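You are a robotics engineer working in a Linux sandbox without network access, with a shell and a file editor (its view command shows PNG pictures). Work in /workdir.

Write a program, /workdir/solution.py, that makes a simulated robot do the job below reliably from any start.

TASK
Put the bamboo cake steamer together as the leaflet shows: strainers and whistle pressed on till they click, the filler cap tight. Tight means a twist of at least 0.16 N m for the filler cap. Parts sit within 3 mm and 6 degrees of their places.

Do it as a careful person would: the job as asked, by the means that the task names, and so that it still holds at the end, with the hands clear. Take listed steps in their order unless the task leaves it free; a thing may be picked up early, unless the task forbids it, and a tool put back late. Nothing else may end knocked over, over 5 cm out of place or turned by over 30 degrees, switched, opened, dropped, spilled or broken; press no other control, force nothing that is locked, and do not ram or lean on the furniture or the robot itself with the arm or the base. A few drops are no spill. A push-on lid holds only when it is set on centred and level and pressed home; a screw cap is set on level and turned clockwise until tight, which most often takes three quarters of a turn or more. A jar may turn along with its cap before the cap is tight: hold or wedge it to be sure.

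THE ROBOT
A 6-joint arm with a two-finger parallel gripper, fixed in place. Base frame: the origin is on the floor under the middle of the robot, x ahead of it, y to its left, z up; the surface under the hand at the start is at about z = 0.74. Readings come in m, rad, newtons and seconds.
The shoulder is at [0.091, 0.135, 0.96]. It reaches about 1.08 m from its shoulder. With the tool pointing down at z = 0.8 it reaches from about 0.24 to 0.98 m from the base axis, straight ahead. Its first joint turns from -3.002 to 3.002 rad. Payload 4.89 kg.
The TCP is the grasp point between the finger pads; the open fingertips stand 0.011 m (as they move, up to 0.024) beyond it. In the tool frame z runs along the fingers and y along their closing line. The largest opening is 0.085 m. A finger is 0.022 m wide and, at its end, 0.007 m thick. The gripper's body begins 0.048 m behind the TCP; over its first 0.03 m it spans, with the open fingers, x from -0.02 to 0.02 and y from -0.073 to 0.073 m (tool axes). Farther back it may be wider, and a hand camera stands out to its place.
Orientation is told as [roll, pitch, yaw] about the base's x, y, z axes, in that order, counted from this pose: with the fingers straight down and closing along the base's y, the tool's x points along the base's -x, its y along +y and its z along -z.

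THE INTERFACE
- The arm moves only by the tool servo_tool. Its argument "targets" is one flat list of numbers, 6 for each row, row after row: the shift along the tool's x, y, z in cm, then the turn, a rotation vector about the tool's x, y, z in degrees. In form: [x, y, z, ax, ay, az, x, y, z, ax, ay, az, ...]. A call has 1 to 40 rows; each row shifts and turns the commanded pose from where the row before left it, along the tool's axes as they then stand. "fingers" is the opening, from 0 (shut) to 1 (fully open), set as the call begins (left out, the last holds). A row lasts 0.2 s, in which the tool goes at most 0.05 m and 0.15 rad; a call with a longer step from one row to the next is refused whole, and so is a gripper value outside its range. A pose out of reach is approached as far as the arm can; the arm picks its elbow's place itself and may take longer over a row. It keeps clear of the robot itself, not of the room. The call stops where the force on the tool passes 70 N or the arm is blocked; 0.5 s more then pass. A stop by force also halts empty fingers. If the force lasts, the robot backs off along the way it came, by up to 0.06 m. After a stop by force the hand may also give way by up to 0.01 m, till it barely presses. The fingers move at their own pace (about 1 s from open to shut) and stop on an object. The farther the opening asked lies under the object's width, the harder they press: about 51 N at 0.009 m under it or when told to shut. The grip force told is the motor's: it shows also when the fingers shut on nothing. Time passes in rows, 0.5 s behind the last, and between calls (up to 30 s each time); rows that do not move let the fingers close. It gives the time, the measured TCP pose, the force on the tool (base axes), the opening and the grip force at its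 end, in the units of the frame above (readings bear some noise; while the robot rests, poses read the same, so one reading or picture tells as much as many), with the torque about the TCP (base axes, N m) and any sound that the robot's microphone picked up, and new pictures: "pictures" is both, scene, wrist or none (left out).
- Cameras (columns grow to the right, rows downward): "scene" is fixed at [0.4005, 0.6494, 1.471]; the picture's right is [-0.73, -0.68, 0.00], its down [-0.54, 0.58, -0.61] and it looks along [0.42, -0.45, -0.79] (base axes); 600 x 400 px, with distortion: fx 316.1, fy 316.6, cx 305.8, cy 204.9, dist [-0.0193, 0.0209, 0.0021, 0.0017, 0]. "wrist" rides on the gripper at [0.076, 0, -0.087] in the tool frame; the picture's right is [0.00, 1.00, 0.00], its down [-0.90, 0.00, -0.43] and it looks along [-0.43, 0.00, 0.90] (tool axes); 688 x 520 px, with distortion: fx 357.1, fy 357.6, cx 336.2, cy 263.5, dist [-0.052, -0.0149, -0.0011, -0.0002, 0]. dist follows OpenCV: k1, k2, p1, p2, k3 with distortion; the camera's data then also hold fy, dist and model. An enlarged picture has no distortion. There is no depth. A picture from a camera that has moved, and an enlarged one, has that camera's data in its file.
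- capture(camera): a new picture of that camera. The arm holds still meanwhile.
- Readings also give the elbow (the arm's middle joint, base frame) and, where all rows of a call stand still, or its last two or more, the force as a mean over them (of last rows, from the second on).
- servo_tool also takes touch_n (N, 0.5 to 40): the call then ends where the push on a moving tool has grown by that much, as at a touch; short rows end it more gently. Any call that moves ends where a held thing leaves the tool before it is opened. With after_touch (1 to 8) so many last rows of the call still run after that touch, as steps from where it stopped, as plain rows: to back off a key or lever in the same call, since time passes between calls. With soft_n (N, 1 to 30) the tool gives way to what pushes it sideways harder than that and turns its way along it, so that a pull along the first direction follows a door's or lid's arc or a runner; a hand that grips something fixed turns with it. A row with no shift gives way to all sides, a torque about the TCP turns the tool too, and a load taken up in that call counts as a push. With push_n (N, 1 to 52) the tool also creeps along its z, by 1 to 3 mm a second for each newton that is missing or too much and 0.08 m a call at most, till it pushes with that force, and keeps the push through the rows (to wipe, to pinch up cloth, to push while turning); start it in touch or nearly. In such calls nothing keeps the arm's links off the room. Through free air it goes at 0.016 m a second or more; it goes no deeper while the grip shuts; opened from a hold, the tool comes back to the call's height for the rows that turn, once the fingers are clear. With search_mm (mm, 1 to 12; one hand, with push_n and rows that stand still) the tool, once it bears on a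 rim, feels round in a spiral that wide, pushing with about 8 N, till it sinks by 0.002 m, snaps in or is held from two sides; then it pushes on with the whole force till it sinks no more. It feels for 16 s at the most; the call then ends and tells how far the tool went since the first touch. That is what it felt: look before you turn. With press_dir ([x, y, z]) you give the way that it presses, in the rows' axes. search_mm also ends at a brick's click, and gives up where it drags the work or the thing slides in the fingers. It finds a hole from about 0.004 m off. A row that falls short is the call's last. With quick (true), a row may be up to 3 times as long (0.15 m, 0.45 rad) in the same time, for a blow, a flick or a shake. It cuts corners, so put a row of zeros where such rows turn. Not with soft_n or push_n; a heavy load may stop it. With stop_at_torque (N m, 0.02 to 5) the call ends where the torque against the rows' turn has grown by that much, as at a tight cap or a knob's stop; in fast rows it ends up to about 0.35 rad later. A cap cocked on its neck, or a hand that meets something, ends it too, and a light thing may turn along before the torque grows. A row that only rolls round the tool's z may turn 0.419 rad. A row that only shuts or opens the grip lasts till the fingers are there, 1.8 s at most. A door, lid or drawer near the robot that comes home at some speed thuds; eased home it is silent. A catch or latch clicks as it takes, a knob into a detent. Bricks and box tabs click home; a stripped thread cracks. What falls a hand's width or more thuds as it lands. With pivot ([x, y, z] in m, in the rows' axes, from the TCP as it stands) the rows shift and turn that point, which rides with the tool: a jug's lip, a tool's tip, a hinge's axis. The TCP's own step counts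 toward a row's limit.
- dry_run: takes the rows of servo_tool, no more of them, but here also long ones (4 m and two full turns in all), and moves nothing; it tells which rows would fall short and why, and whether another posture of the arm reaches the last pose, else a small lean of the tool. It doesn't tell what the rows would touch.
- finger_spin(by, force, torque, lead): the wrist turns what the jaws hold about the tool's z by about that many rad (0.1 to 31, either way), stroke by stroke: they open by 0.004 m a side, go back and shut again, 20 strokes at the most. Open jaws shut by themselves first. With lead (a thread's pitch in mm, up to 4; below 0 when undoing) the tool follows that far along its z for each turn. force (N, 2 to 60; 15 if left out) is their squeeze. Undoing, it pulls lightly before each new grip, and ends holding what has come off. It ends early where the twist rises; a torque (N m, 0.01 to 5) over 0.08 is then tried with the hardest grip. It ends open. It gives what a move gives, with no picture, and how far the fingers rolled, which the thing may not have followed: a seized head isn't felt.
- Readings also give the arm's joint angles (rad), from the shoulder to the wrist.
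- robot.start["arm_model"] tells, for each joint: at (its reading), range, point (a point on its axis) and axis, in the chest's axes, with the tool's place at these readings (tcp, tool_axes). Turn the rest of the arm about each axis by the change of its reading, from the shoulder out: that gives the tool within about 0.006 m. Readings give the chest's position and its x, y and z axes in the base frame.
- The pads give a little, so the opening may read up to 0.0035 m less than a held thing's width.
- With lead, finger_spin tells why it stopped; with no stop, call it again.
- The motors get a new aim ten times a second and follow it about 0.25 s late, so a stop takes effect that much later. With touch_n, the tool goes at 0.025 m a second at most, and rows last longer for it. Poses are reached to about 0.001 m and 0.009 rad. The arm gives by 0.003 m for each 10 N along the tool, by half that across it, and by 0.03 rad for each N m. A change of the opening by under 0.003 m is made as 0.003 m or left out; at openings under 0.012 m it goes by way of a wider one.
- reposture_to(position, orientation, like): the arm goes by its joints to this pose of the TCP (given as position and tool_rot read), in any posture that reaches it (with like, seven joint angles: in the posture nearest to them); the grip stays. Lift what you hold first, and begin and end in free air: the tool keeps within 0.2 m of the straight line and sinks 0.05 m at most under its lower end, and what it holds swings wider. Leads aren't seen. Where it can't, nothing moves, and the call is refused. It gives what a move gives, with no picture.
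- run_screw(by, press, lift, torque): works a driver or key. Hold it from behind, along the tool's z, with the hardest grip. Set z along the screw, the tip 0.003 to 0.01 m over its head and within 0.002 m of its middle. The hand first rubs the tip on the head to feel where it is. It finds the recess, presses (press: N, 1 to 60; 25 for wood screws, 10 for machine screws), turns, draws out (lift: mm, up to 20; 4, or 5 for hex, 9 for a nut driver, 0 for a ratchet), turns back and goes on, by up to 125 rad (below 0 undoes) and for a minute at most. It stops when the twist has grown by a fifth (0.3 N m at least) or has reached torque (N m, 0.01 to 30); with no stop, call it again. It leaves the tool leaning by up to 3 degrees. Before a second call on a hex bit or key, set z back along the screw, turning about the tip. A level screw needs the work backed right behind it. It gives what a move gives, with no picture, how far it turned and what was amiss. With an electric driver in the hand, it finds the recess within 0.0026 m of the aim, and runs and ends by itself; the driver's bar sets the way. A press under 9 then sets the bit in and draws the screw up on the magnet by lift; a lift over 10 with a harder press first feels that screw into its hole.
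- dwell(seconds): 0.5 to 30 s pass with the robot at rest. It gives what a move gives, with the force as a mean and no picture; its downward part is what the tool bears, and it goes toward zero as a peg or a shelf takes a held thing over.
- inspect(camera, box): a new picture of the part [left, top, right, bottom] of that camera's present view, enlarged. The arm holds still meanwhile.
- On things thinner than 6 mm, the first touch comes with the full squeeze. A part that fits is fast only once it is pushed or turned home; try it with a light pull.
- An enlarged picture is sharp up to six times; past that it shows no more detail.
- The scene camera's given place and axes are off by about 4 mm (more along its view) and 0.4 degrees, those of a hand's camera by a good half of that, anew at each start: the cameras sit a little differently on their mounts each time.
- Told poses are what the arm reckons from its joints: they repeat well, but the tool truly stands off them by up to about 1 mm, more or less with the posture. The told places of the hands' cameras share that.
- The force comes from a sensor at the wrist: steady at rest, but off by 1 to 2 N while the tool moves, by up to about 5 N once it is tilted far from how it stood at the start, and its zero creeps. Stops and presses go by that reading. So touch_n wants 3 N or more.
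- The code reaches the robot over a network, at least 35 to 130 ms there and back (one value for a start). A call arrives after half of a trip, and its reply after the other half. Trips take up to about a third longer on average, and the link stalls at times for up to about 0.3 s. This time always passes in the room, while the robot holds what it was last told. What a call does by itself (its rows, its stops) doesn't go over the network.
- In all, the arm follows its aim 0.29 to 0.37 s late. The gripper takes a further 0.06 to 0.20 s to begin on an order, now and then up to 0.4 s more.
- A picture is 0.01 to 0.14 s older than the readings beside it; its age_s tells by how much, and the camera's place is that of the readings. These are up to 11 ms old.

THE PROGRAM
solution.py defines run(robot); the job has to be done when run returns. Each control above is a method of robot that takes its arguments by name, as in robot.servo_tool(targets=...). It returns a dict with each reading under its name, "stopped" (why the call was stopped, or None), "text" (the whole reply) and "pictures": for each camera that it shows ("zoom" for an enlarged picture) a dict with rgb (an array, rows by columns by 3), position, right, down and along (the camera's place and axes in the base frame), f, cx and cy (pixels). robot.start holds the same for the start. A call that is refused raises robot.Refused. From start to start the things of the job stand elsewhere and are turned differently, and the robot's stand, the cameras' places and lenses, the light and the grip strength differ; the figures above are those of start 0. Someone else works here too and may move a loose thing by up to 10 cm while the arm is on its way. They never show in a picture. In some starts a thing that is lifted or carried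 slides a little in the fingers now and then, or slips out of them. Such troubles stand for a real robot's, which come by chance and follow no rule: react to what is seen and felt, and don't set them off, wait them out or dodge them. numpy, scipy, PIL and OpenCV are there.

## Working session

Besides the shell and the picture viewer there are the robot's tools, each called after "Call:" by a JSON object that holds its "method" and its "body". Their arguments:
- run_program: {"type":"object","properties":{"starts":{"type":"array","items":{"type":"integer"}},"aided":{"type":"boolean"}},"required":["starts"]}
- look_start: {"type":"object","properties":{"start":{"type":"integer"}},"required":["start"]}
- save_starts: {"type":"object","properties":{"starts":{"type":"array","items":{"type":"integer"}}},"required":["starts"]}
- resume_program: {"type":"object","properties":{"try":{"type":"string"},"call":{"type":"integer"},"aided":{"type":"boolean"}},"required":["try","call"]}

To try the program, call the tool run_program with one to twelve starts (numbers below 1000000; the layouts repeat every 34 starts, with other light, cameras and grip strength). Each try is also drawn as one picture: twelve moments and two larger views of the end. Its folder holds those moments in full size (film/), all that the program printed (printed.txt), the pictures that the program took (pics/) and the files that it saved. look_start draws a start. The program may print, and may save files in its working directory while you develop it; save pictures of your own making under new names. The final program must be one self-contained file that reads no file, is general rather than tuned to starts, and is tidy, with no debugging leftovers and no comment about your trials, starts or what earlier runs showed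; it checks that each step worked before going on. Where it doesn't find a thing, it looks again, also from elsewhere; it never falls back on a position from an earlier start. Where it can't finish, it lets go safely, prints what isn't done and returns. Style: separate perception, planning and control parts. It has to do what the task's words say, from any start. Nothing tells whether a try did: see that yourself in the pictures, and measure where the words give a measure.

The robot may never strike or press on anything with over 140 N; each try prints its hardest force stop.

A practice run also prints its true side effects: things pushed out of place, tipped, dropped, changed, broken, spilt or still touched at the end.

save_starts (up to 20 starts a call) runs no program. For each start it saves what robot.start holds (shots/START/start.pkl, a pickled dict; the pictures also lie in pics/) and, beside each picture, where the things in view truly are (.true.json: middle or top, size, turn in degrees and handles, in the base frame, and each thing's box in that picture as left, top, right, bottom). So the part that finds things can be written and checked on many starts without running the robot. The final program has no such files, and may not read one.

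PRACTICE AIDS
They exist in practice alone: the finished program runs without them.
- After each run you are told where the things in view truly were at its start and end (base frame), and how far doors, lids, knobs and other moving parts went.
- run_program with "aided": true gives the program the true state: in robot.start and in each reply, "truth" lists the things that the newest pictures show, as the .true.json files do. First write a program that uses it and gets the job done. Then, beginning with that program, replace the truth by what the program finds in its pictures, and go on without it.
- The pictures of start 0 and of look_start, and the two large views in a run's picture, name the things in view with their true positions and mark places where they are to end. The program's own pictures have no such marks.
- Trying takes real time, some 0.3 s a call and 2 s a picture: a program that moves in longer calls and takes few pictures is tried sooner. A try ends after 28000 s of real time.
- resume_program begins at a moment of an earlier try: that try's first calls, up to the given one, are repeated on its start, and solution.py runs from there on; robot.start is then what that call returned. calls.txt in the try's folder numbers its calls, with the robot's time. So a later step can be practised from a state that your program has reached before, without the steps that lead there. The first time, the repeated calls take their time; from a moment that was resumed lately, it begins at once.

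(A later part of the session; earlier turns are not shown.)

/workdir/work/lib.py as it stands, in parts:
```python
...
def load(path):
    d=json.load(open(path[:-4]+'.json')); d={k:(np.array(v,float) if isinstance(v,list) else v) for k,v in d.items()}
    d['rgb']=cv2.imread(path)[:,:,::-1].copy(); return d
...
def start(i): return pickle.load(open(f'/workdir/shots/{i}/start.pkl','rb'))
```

View /workdir/work/a.png

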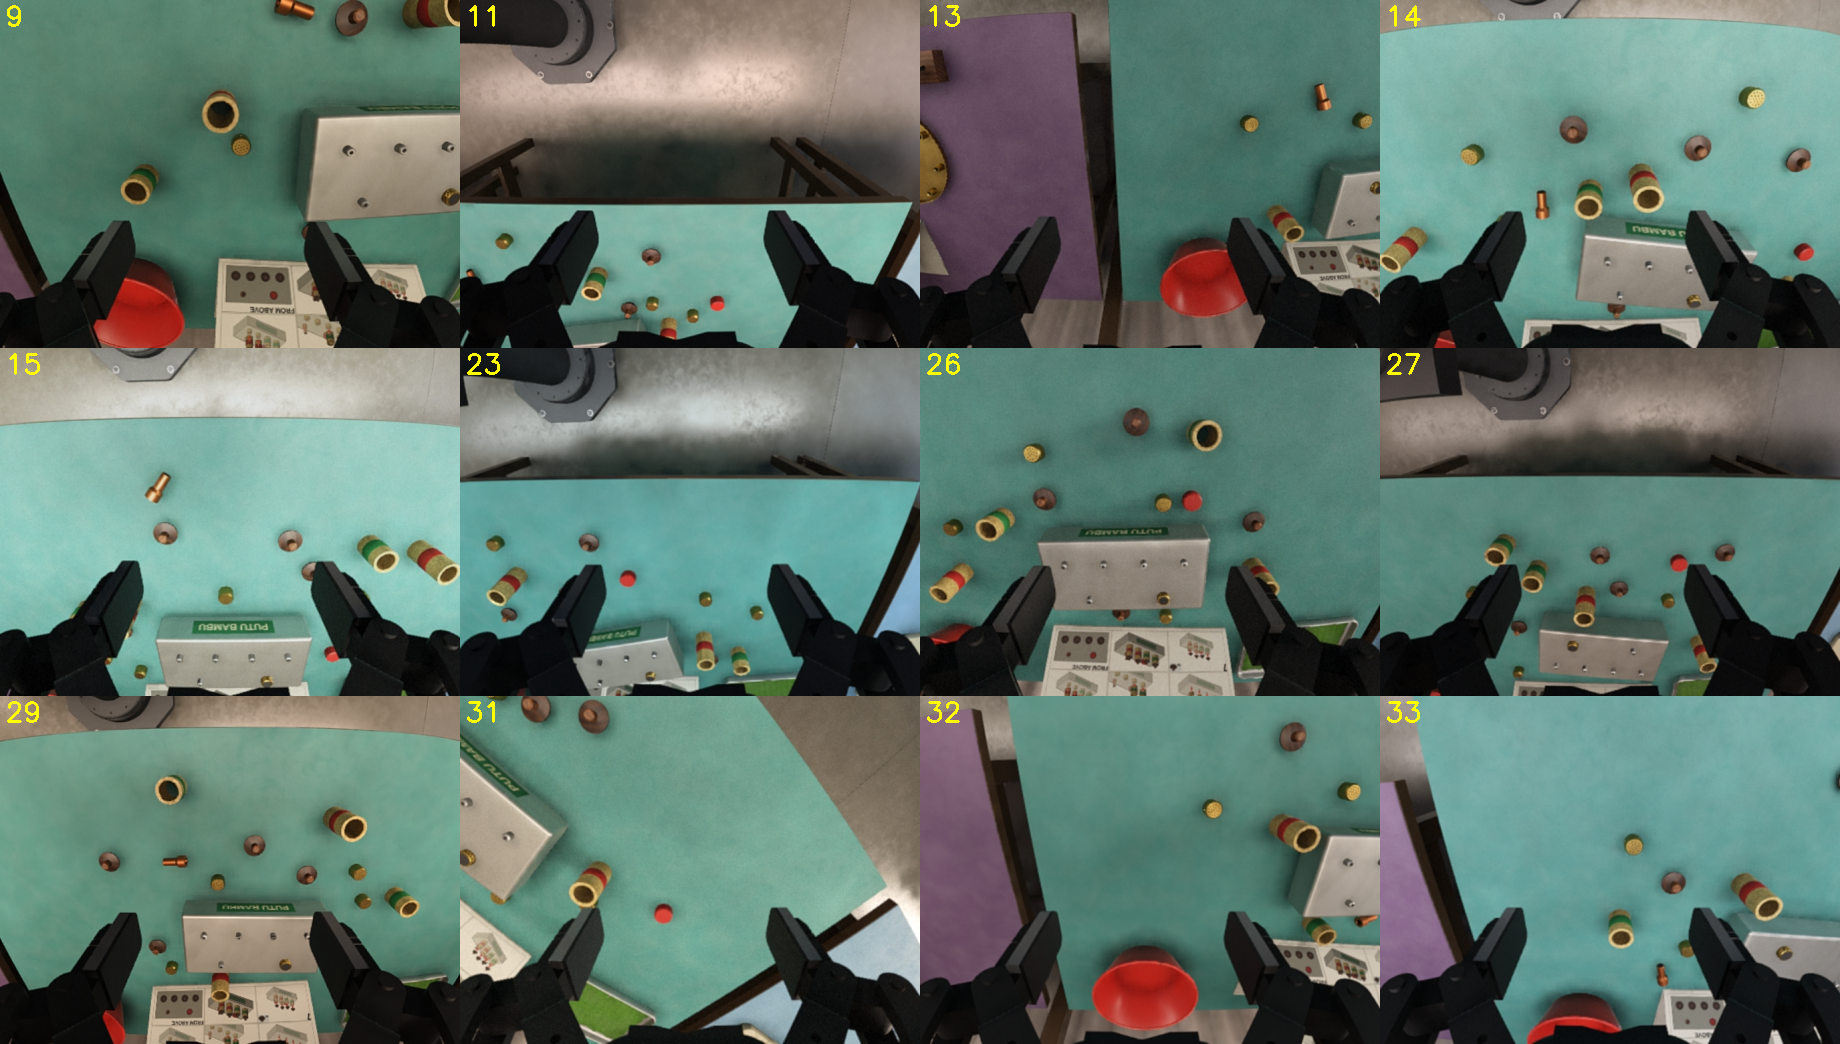

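```bash
cd /workdir; ls; ls work runs src; cat work/base.py; cat work/lib.py; cat work/m.py
```

```text
pics
runs
shots
solution.py
src
start0
work
runs:
003_start7
004_start7
005_start7
006_start7
007_start7
008_start7

src:

work:
a.png
base.py
e1.py
e2.py
e3.py
lib.py
m.py
mont.py
prof.py
scene_m0.png
scene_m18.png
scene_m27.png
scene_m9.png
t.py
tr.py
wrist_m0.png
wrist_m18.png
wrist_m27.png
wrist_m9.png
import numpy as np, cv2, pickle, time
from scipy.spatial.transform import Rotation as Rot
np.set_printoptions(precision=4,suppress=True,linewidth=160)
R0=np.diag([-1.,1.,-1.])
def rot_of(rpy): return Rot.from_euler('xyz',rpy).as_matrix()@R0
def tool_R(yaw,pitch=0.):
    # pitch>0: fingers lean forward (away from the camera side)
    return Rot.from_euler('z',yaw).as_matrix()@Rot.from_euler('y',-pitch).as_matrix()@R0
class Arm:
    def __init__(s,robot):
        s.robot=robot; s.log=[]; s.take(robot.start,'start'); s.sync()
    def sync(s): s.cp=s.p.copy(); s.cR=s.R.copy()
    def take(s,r,tag=''):
        s.r=r
        if 'position' in r:
            s.p=np.array(r['position']); s.R=rot_of(r['tool_rot'])
        if r.get('truth'): s.truth=r['truth']
        return r
    def rows(s,p,R,step=0.04,astep=0.12,p0=None,Ra=None):
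        p0=s.cp if p0 is None else p0; Ra=s.cR if Ra is None else Ra
        rv=Rot.from_matrix(Ra.T@R).as_rotvec()
        n=max(1,int(np.ceil(max(np.linalg.norm(p-p0)/step,np.linalg.norm(rv)/astep))))
        out=[]
        for i in range(n):
            Ri=Ra@Rot.from_rotvec(rv*i/n).as_matrix()
            out.append(list(Ri.T@(p-p0)/n*100)+list(np.degrees(rv/n)))
        return out
    def servo(s,rows,**k):
        r=s.take(s.robot.servo_tool(targets=[float(x) for row in rows for x in row],**k))
        for row in rows:
            s.cp=s.cp+s.cR@np.array(row[:3])/100; s.cR=s.cR@Rot.from_rotvec(np.radians(row[3:])).as_matrix()
        if r['stopped'] or 'push_n' in k or 'soft_n' in k or (np.linalg.norm(s.cp-s.p)>0.0013 and np.linalg.norm(r['contact_force'])<5): s.sync()
        return r
    def go(s,p,R=None,step=0.04,astep=0.12,still=0,**k):
        R=s.cR if R is None else R
        p=np.array(p,float)
        rows=s.rows(p,R,step,astep)+[[0]*6]*still
        while len(rows)>40:
            s.servo(rows[:40]); rows=rows[40:]
        r=s.servo(rows,**k)
        if np.linalg.norm(s.p-p)>0.003 and not r['stopped']: print('go',p,'err mm',(s.p-p)*1000,'deg',np.degrees(Rot.from_matrix(s.R@R.T).as_rotvec()),'F',r['contact_force'],'gap',r['finger_gap'],r['stopped'])
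        return r
    def say(s,tag):
        r=s.r
        print('##',tag,'|',' ; '.join(l for l in r['text'].split('\n') if not l.startswith(('chest','elbow','joints allow','joint angles','gripper_force','tool_rot','t:','stops so'))).replace('position','p').replace('contact_force','F').replace('the commanded pose now lies on the row\'s line, as far along as the tool got','').replace('the force on the tool changed by as much as was asked','touch'))
    def things(s,name): return [t for t in s.truth if t['name']==name]
def zoom(robot,pic,P,half,cam='wrist'):
    d=np.array(P)-pic['position']; z=d@pic['along']
    u=pic['cx']+pic['f']*(d@pic['right'])/z; v=pic['cy']+pic['f']*(d@pic['down'])/z
    h=half*pic['f']/z
    H,W=pic['rgb'].shape[:2]
    w=h*W/H
    box=[max(0,u-w),max(0,v-h),min(W,u+w),min(H,v+h)]
    return robot.inspect(camera=cam,box=[int(x) for x in box])

def tip(g): return 0.024-(0.057-np.sqrt(0.057**2-(g/2-0.006)**2))
import json,cv2,numpy as np,pickle
np.set_printoptions(precision=4,suppress=True,linewidth=160)
def load(path):
    d=json.load(open(path[:-4]+'.json')); d={k:(np.array(v,float) if isinstance(v,list) else v) for k,v in d.items()}
    d['rgb']=cv2.imread(path)[:,:,::-1].copy(); return d
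def Rc(p): return np.array([p['right'],p['down'],p['along']])
def ray(p,u,v):
    K=np.array([[p['f'],0,p['cx']],[0,p.get('fy',p['f']),p['cy']],[0,0,1]])
    x=cv2.undistortPoints(np.array([[[u,v]]],float),K,p.get('dist',np.zeros(5)))[0,0]
    return Rc(p).T@np.array([x[0],x[1],1])
def onz(p,u,v,z):
    r=ray(p,u,v); return p['position']+r*(z-p['position'][2])/r[2]
def proj(p,P):
    K=np.array([[p['f'],0,p['cx']],[0,p.get('fy',p['f']),p['cy']],[0,0,1]])
    X=(np.atleast_2d(P)-p['position'])@Rc(p).T
    return cv2.projectPoints(X.reshape(-1,1,3),np.zeros(3),np.zeros(3),K,p.get('dist',np.zeros(5)))[0].reshape(-1,2)
def truth(i):
    T={}
    for c in ('scene','wrist'):
        for t in json.load(open(f'/workdir/shots/{i}/pics/000_{c}.true.json'))['things']:
            T[(t['name'],tuple(t['centre']))]=t
    return list(T.values())
def start(i): return pickle.load(open(f'/workdir/shots/{i}/start.pkl','rb'))
import sys,glob,cv2,numpy as np
# usage: m.py out cols width files...
out,cols,w=sys.argv[1],int(sys.argv[2]),int(sys.argv[3]); fs=sys.argv[4:]
h=int(w*0.756)
ims=[]
for f in fs:
    im=cv2.imread(f); s=min(w/im.shape[1],h/im.shape[0]); im=cv2.resize(im,None,fx=s,fy=s,interpolation=cv2.INTER_AREA if s<1 else cv2.INTER_CUBIC)
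    c=np.zeros((h,w,3),np.uint8); c[:im.shape[0],:im.shape[1]]=im[:h,:w]
    cv2.putText(c,f.split('/')[-1][:-4],(4,16),0,0.55,(0,255,255),1); ims.append(c)
while len(ims)%cols: ims.append(np.zeros((h,w,3),np.uint8))
cv2.imwrite(out,np.vstack([np.hstack(ims[i:i+cols]) for i in range(0,len(ims),cols)]))
```

```bash
cd /workdir; cat work/e3.py; python3 -c "
import pickle
s=pickle.load(open('shots/7/start.pkl','rb'))
for k,v in s.items():
    if k=='pictures':
        for c,p in v.items(): print(c,{a:(b if a!='rgb' else b.shape) for a,b in p.items()})
    else: print(k,v)
"
```

```text
def run(robot):
    a=Arm(robot)
    T=robot.start['truth']
    def th(n): return [t for t in T if t['name']==n]
    b=th('putu boiler')[0]; y=np.radians(b['yaw']); Rb=np.array([[np.cos(y),-np.sin(y)],[np.sin(y),np.cos(y)]])
    def site(l): return Rb@np.array(l)+b['centre'][:2]
    def show(n,near):
        c=[t for t in a.truth if t['name']==n and np.linalg.norm(np.array(t['centre'][:2])-near)<0.04]
        print('   TRUTH',[(t['centre'],t['yaw'],t['tilt'],t['foot_top_z']) for t in c],[(t['centre'],t['yaw']) for t in a.truth if t['name']=='putu boiler' and t['centre']!=b['centre']])
    def pick(P,z,g,R):
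        a.go([a.p[0],a.p[1],0.92]); a.go([P[0],P[1],0.89],R,fingers=(g+0.02)/0.085)
        a.go([P[0],P[1],z],R,step=0.02)
        a.servo([[0]*6]*5,fingers=0); a.say('grip')
        a.go([P[0],P[1],0.88],R,pictures='wrist')
    R=tool_R(0.6)
    P=th('filler cap')[0]['centre']; S=site([-0.07,0.045])
    pick(P,0.743+tip(0.034),0.034,R)
    a.go([S[0],S[1],0.88],R)
    a.go([S[0],S[1],0.852],R)
    a.go([S[0],S[1],0.82],R,step=0.002,touch_n=4,pictures='wrist'); a.say('touch'); show('filler cap',S)
    a.servo([[0]*6]*3,push_n=8); a.say('push')
    for i in range(3):
        r=a.take(robot.finger_spin(by=15,force=20,torque=0.25,lead=1.7)); a.sync(); a.say('spin')
        a.servo([[0]*6],pictures='wrist'); show('filler cap',S)
        if r['stopped']: break
    a.go(a.p,tool_R(0.6))
    a.servo([[0]*6]*6,fingers=0); a.say('regrip')
    for i in range(8):
        a.servo([[0,0,0,0,0,1.]]*1+[[0]*6]*2,pictures='wrist'); a.say('more'); show('filler cap',S)
        if abs(a.r['moment'][2])>0.25: break
    a.servo([[0]*6]*4,fingers=0.55,pictures='wrist'); a.say('open'); show('filler cap',S)
    a.go([a.p[0],a.p[1],0.9]); 
    R=tool_R(0.0)
    for k,(lx,off,search) in enumerate(((0.035,[0,0],5),)):
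        P=th('brass strainer')[[2,1,3,0][k]]['centre']; S=site([lx,-0.035])+off
        pick(P,0.746+tip(0.03),0.03,R)
        a.go([S[0],S[1],0.88],R)
        a.go([S[0],S[1],0.855],R,pictures='wrist')
        a.servo([[0]*6]*4,push_n=10,search_mm=search,pictures='wrist'); a.say('search'); show('brass strainer',S)
        a.servo([[0]*6]*4,fingers=0.55); a.go([S[0],S[1],0.88],R); a.go([S[0],S[1],0.86],R,fingers=0,still=5,pictures='wrist'); show('brass strainer',S)
        a.go([S[0],S[1],0.84],R,step=0.002,touch_n=4); a.say('touch')
        for f in (5,10,15,20,25,30,35,40,45,50):
            a.servo([[0]*6]*4,push_n=f,pictures='wrist'); a.say('push%d'%f); show('brass strainer',S)
        a.go([S[0],S[1],0.9],R,fingers=0.55,still=4)
        a.go([S[0],S[1],0.835],R,step=0.02); a.servo([[0]*6]*5,fingers=0); a.say('grip')
        for i in range(4):
            a.servo([[0,0,-0.1,0,0,0]]+[[0]*6]*2,pictures='wrist'); a.say('pull');show('brass strainer',S)
            if a.r['contact_force'][2]<-8: break
        a.servo([[0]*6]*4,fingers=0.55); a.go([S[0],S[1],0.9],R,pictures='wrist');show('brass strainer',S)
    P=th('short bamboo tube')[1]['centre']
    pick(P,0.74+0.056-0.025+tip(0.042),0.042,R)
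    a.go([P[0],P[1],0.92],R)
    a.go([S[0],S[1],0.92],R)
    a.go([S[0],S[1],0.895],R,pictures='wrist')
    a.go([S[0],S[1],0.85],R,step=0.002,touch_n=4,pictures='wrist'); a.say('touch'); show('short bamboo tube',S)
    for f in (8,15,25):
        a.servo([[0]*6]*4,push_n=f,pictures='wrist'); a.say('push%d'%f); show('short bamboo tube',S)
    for d in ([1,0],[-1,0],[-1,0],[1,0]):
        a.servo([[d[0]*0.1,0,-0.2*(d[0]>5),0,0,0]]*2+[[0]*6]*2,pictures='wrist'); a.say('side'); show('short bamboo tube',S)
    a.servo([[0]*6]*4,fingers=0.7); a.go([a.p[0],a.p[1],0.93],pictures='wrist'); show('short bamboo tube',S)
    P=th('tube lid')[2]['centre']
    pick(P,0.759+tip(0.015),0.015,R)
    a.go([P[0],P[1],0.94],R)
    a.go([S[0],S[1],0.94],R)
    a.go([S[0],S[1],0.915],R,pictures='wrist')
    a.go([S[0],S[1],0.88],R,step=0.002,touch_n=4,pictures='wrist'); a.say('touch'); show('tube lid',S)
    for f in (8,15):
        a.servo([[0]*6]*4,push_n=f,pictures='wrist'); a.say('push%d'%f); show('tube lid',S)
    a.servo([[0]*6]*4,fingers=0.4); a.go([a.p[0],a.p[1],0.95],pictures='wrist'); show('tube lid',S)
stopped None
text t: 0.0
position: [0.562, 0.272, 1.0653]
tool_rot: [0.0, 0.0, -0.002]
contact_force: [0.0, 0.0, 0.0]
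moment: [0.0, 0.0, 0.0]
finger_gap: 0.0851
gripper_force: 0.0
joint angles: [0.26, 0.164, 0.0, 1.59, 1.756, 1.571, 0.262]
elbow: [0.1248, 0.0249, 1.3791]
chest position: [0.0001, 0.0, 0.96]
chest axes: [[1.0, 0.0, 0.0], [0.0, 1.0, 0.0], [0.0, 0.0, 1.0]]
t 0.0
position [0.562, 0.272, 1.0653]
tool_rot [0.0, 0.0, -0.002]
contact_force [0.0, 0.0, 0.0]
moment [0.0, 0.0, 0.0]
finger_gap 0.0851
gripper_force 0.0
joint angles [0.26, 0.164, 0.0, 1.59, 1.756, 1.571, 0.262]
elbow [0.1248, 0.0249, 1.3791]
chest position [0.0001, 0.0, 0.96]
chest axes [[1.0, 0.0, 0.0], [0.0, 1.0, 0.0], [0.0, 0.0, 1.0]]
scene {'position': array([0.2208, 0.4996, 1.3111]), 'right': array([-0.3776, -0.926 ,  0.    ]), 'down': array([-0.6258,  0.2552, -0.7371]), 'along': array([ 0.6825, -0.2783, -0.6758]), 'f': 313.4, 'cx': 305.8, 'cy': 204.9, 'fy': 314.0, 'dist': array([-0.0193,  0.0209,  0.0021,  0.0017,  0.    ]), 'model': 'radial', 'age_s': 0.092, 'rgb': (400, 600, 3)}
wrist {'position': array([0.487 , 0.2723, 1.1527]), 'right': array([-5.e-04,  1.e+00, -5.e-04]), 'down': array([9.022e-01, 7.000e-04, 4.312e-01]), 'along': array([ 4.312e-01, -3.000e-04, -9.022e-01]), 'f': 357.1, 'cx': 336.2, 'cy': 263.5, 'fy': 357.6, 'dist': array([-0.052 , -0.0149, -0.0011, -0.0002,  0.    ]), 'model': 'radial', 'age_s': 0.092, 'rgb': (520, 688, 3)}
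arm_model {'at': [0.25918, 0.16458, 0.0, 1.59069, 1.75528, 1.57115, 0.26128], 'range': [[-2.96706, 2.96706], [-1.65806, 1.95477], [0.0, 0.0], [0.03491, 2.86234], [-1.15192, 4.76475], [-2.96706, 2.96706], [-3.05433, 3.05433]], 'point': [[0.06, 0.0, 0.0], [0.0246, 0.1334, 0.0], [0.0246, 0.1334, 0.0], [0.1255, 0.0246, 0.4193], [0.498, 0.1234, 0.3474], [0.4654, 0.2462, 0.3474], [0.5621, 0.2718, 0.2474]], 'axis': [[0.0, 0.0, 1.0], [-0.2564, 0.9666, 0.0], [0.0, 0.0, 0.0], [-0.2564, 0.9666, 0.0], [0.2564, -0.9666, 0.0], [-0.9666, -0.2564, 0.0], [0.0001, -0.0002, -1.0]], 'slides': [False, False, False, False, False, False, False], 'tcp': [0.5621, 0.2717, 0.1053], 'tool_axes': [[-1.0, 0.002, -0.0001], [0.002, 1.0, -0.0002], [0.0001, -0.0002, -1.0]]}
```

View /workdir/start0/pics/000_scene.png

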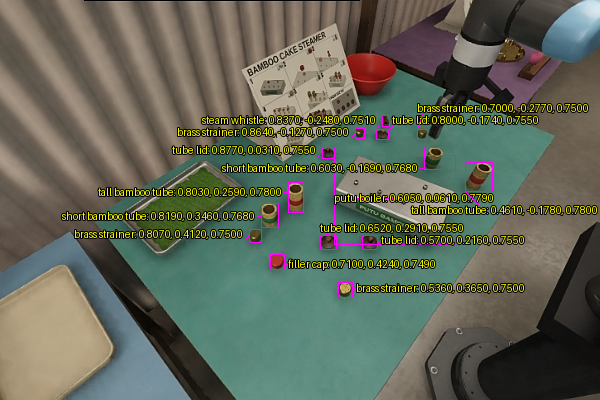

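View /workdir/start0/pics/000_wrist.png

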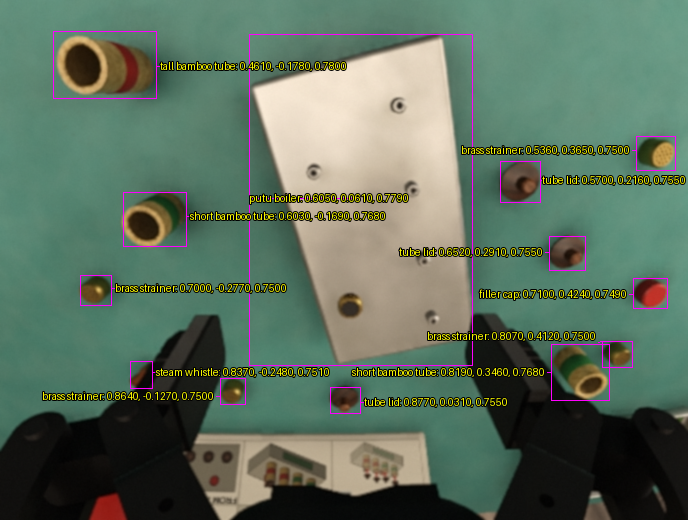

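```bash
cd /workdir; ls runs/004_start7/pics | head -80; ls runs/008_start7; cat shots/7/pics/000_scene.true.json | head -60
```

```text
000_scene.json
000_scene.png
000_wrist.json
000_wrist.png
001_scene.json
001_scene.png
002_zoom.json
002_zoom.png
003_scene.json
003_scene.png
004_zoom.json
004_zoom.png
007_wrist.json
007_wrist.png
009_zoom.json
009_zoom.png
012_wrist.json
012_wrist.png
013_zoom.json
013_zoom.png
017_wrist.json
017_wrist.png
018_zoom.json
018_zoom.png
022_wrist.json
022_wrist.png
023_zoom.json
023_zoom.png
027_wrist.json
027_wrist.png
028_zoom.json
028_zoom.png
031_wrist.json
031_wrist.png
033_zoom.json
033_zoom.png
036_wrist.json
036_wrist.png
037_zoom.json
037_zoom.png
041_wrist.json
041_wrist.png
042_zoom.json
042_zoom.png
046_wrist.json
046_wrist.png
047_zoom.json
047_zoom.png
051_wrist.json
051_wrist.png
052_zoom.json
052_zoom.png
055_wrist.json
055_wrist.png
056_zoom.json
056_zoom.png
calls.txt
film
film.png
pics
printed.txt
solution.py
{"time_s": 0.0, "things": [{"name": "putu boiler", "centre": [0.763, 0.39, 0.779], "size": [0.3, 0.16, 0.078], "yaw": -90.0, "tilt": 0, "foot_top_z": [0.74, 0.818], "box": [192, 173, 333, 267]}, {"name": "short bamboo tube", "centre": [0.83, 0.619, 0.768], "size": [0.042, 0.042, 0.056], "yaw": -64.0, "tilt": 0, "foot_top_z": [0.74, 0.796], "box": [149, 210, 174, 239]}, {"name": "tube lid", "centre": [0.554, 0.631, 0.755], "size": [0.042, 0.042, 0.031], "yaw": -108.0, "tilt": 0, "foot_top_z": [0.74, 0.771], "box": [155, 325, 180, 350]}, {"name": "short bamboo tube", "centre": [0.615, 0.267, 0.768], "size": [0.042, 0.042, 0.056], "yaw": 8.0, "tilt": 0, "foot_top_z": [0.74, 0.796], "box": [326, 231, 347, 262]}, {"name": "tube lid", "centre": [0.557, 0.531, 0.755], "size": [0.042, 0.042, 0.031], "yaw": -164.0, "tilt":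 0, "foot_top_z": [0.74, 0.771], "box": [212, 306, 235, 327]}, {"name": "tall bamboo tube", "centre": [0.671, 0.766, 0.78], "size": [0.042, 0.042, 0.08], "yaw": -178.0, "tilt": 0, "foot_top_z": [0.74, 0.82], "box": [58, 277, 105, 321]}, {"name": "tube lid", "centre": [0.572, 0.412, 0.755], "size": [0.042, 0.042, 0.031], "yaw": -122.0, "tilt": 0, "foot_top_z": [0.74, 0.771], "box": [270, 280, 291, 299]}, {"name": "tall bamboo tube", "centre": [0.712, 0.112, 0.78], "size": [0.042, 0.042, 0.08], "yaw": -99.0, "tilt": 0, "foot_top_z": [0.74, 0.82], "box": [364, 181, 386, 215]}, {"name": "tube lid", "centre": [0.654, 0.036, 0.755], "size": [0.042, 0.042, 0.031], "yaw": -146.0, "tilt": 0, "foot_top_z": [0.74, 0.771], "box": [402, 206, 420, 220]}, {"name": "brass strainer", "centre": [0.683, 0.674, 0.75], "size": [0.03, 0.03, 0.021], "yaw": -165.0, "tilt": 0, "foot_top_z": [0.74, 0.761], "box": [132, 278, 151, 296]}, {"name": "brass strainer", "centre": [0.448, 0.201, 0.75], "size": [0.03, 0.03, 0.021], "yaw": -12.0, "tilt": 0, "foot_top_z": [0.74, 0.761], "box": [395, 296, 413, 315]}, {"name": "brass strainer", "centre": [0.637, 0.456, 0.75], "size": [0.03, 0.03, 0.021], "yaw": -128.0, "tilt": 0, "foot_top_z": [0.74, 0.761], "box": [243, 263, 258, 280]}, {"name": "brass strainer", "centre": [0.823, 0.124, 0.75], "size": [0.03, 0.03, 0.021], "yaw": 15.0, "tilt": 0, "foot_top_z": [0.74, 0.761], "box": [343, 177, 354, 189]}, {"name": "filler cap", "centre": [0.716, 0.613, 0.749], "size": [0.034, 0.034, 0.019], "yaw": 129.0, "tilt": 0, "foot_top_z": [0.74, 0.759], "box": [162, 257, 180, 275]}, {"name": "steam whistle", "centre": [0.648, 0.368, 0.751], "size": [0.024, 0.024, 0.046], "yaw": 45.0, "tilt": 97, "foot_top_z": [0.736, 0.766], "box": [278, 249, 300, 262]}]}
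```

```bash
cd /workdir; python3 work/m.py work/a.png 4 480 runs/004_start7/pics/*zoom.png; ls runs/003_start7/pics runs/006_start7/pics runs/008_start7/pics | grep png | tr '\n' ' '
```

```text
000_scene.png 000_wrist.png 001_zoom.png 002_zoom.png 003_zoom.png 004_zoom.png 005_zoom.png 006_wrist.png 000_scene.png 000_wrist.png 005_wrist.png 006_wrist.png 007_wrist.png 009_wrist.png 010_wrist.png 011_wrist.png 013_wrist.png 014_wrist.png 015_wrist.png 017_wrist.png 020_wrist.png 026_wrist.png 027_wrist.png 029_wrist.png 030_wrist.png 031_wrist.png 032_wrist.png 034_wrist.png 035_wrist.png 036_wrist.png 037_wrist.png 040_wrist.png 045_wrist.png 046_wrist.png 049_wrist.png 050_wrist.png 051_wrist.png 052_wrist.png 054_wrist.png 056_wrist.png 061_wrist.png 062_wrist.png 064_wrist.png 066_wrist.png 067_wrist.png 068_wrist.png 069_wrist.png 072_wrist.png 000_scene.png 000_wrist.png 006_wrist.png 010_wrist.png 014_wrist.png 017_wrist.png 020_wrist.png 021_wrist.png 023_wrist.png 024_wrist.png 031_wrist.png 034_wrist.png 035_wrist.png 039_wrist.png 041_wrist.png 043_wrist.png 044_wrist.png 045_wrist.png 046_wrist.png 047_wrist.png 048_wrist.png 050_wrist.png 051_wrist.png 052_wrist.png 057_wrist.png 058_wrist.png 059_wrist.png 060_wrist.png 062_wrist.png 068_wrist.png 072_wrist.png 073_wrist.png 074_wrist.png 075_wrist.png 076_wrist.png 078_wrist.png 079_wrist.png 080_wrist.png 081_wrist.png 083_wrist.png 089_wrist.png 092_wrist.png 093_wrist.png 095_wrist.png 096_wrist.png 098_wrist.png 
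```

View /workdir/work/a.png

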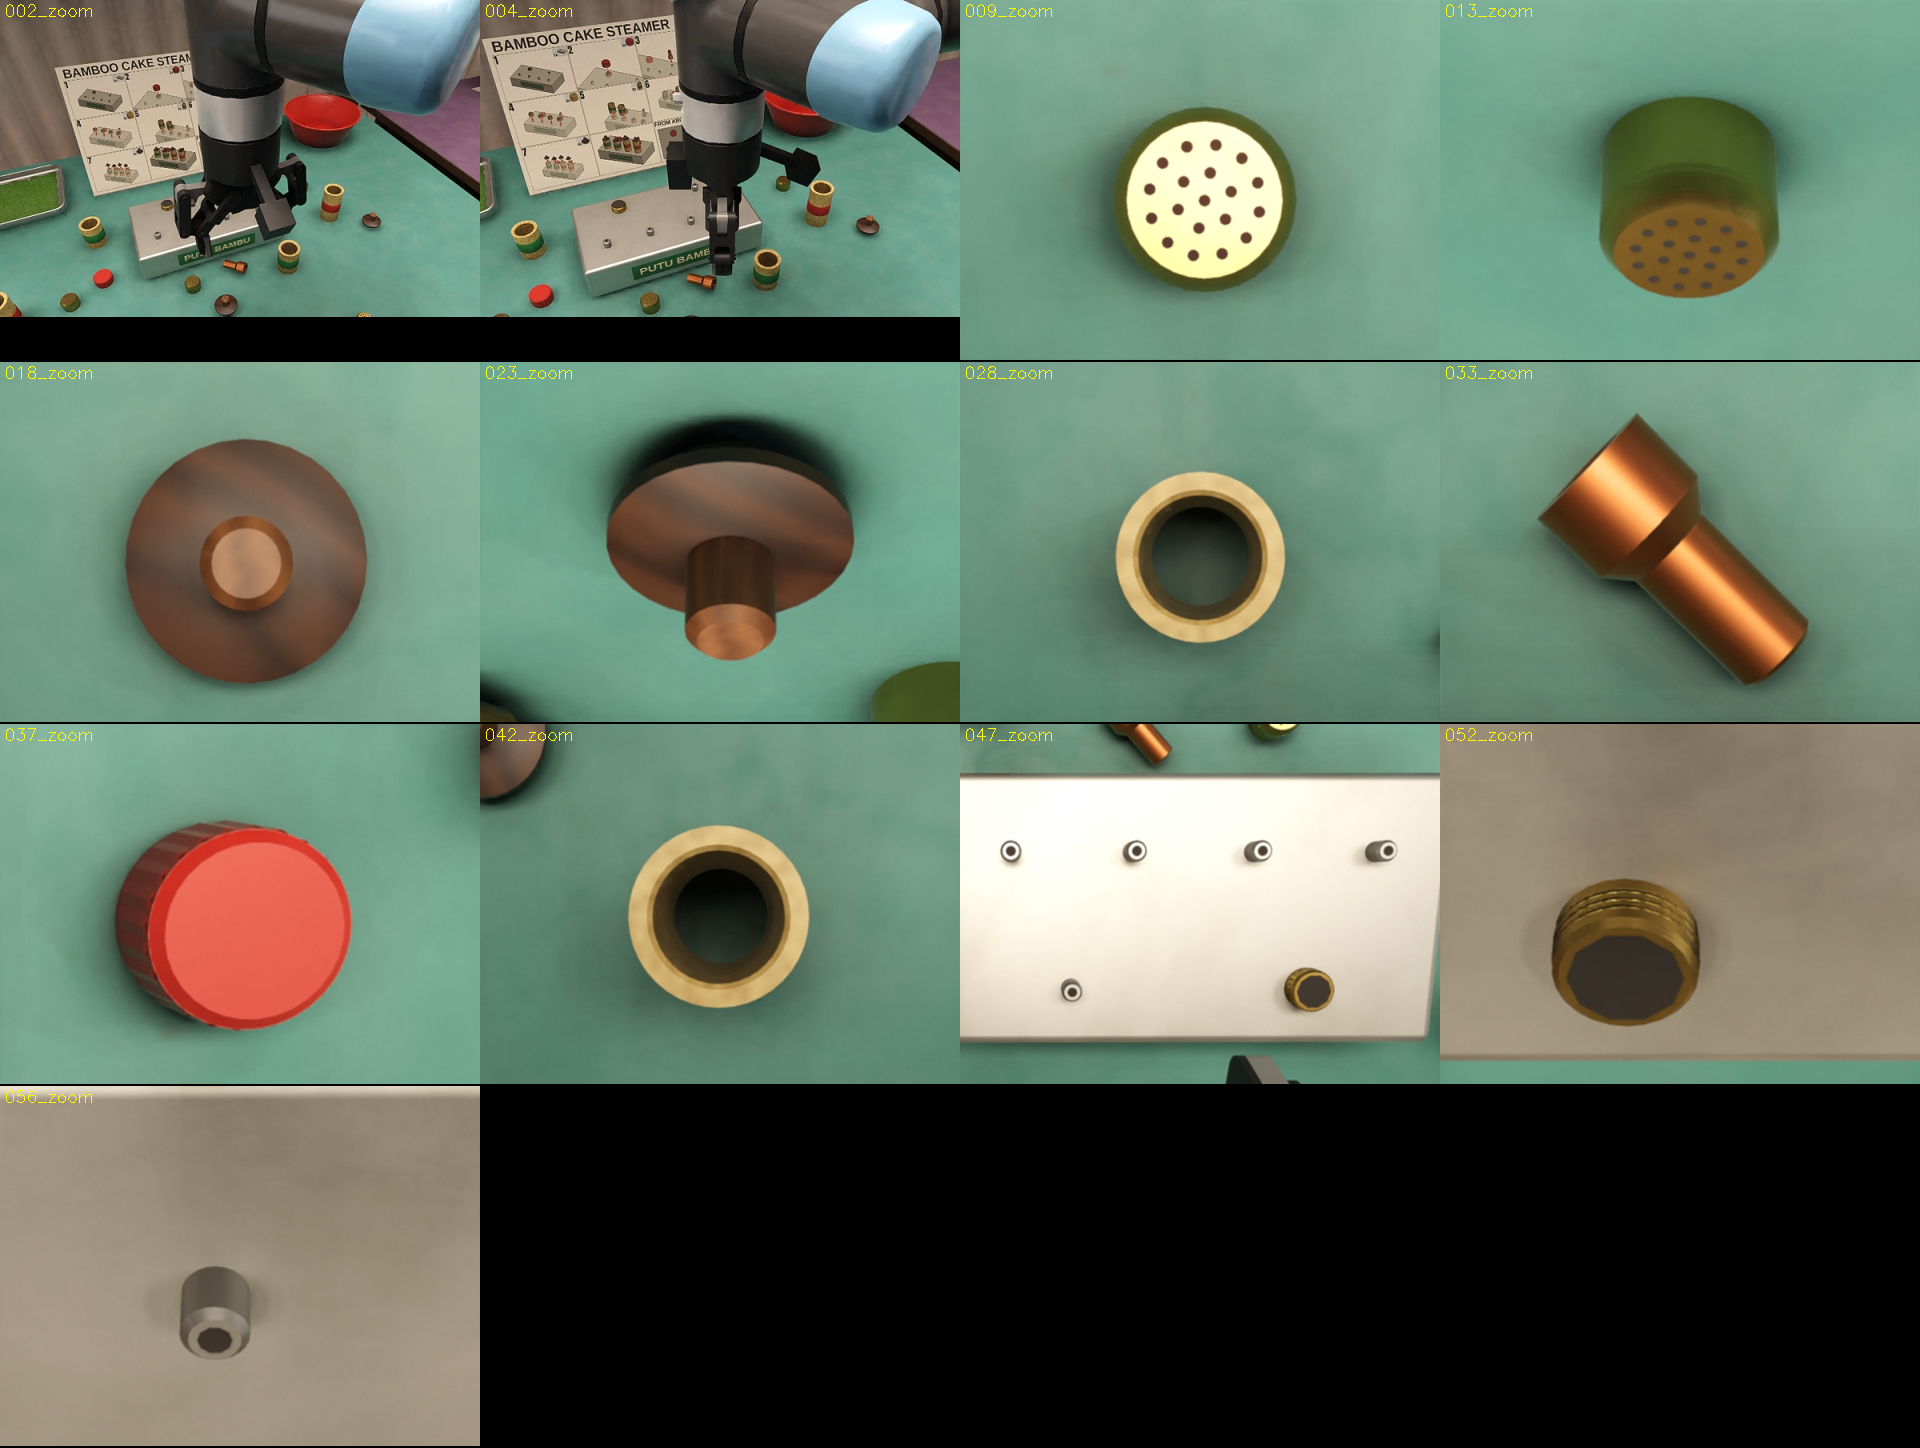

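```bash
cd /workdir; python3 work/m.py work/a.png 2 900 runs/003_start7/pics/00[1-4]_zoom.png; python3 work/m.py work/b.png 3 600 runs/008_start7/pics/{006,031,035,072,075,078,089,093,098}_wrist.png
```

```text
(no output)
```

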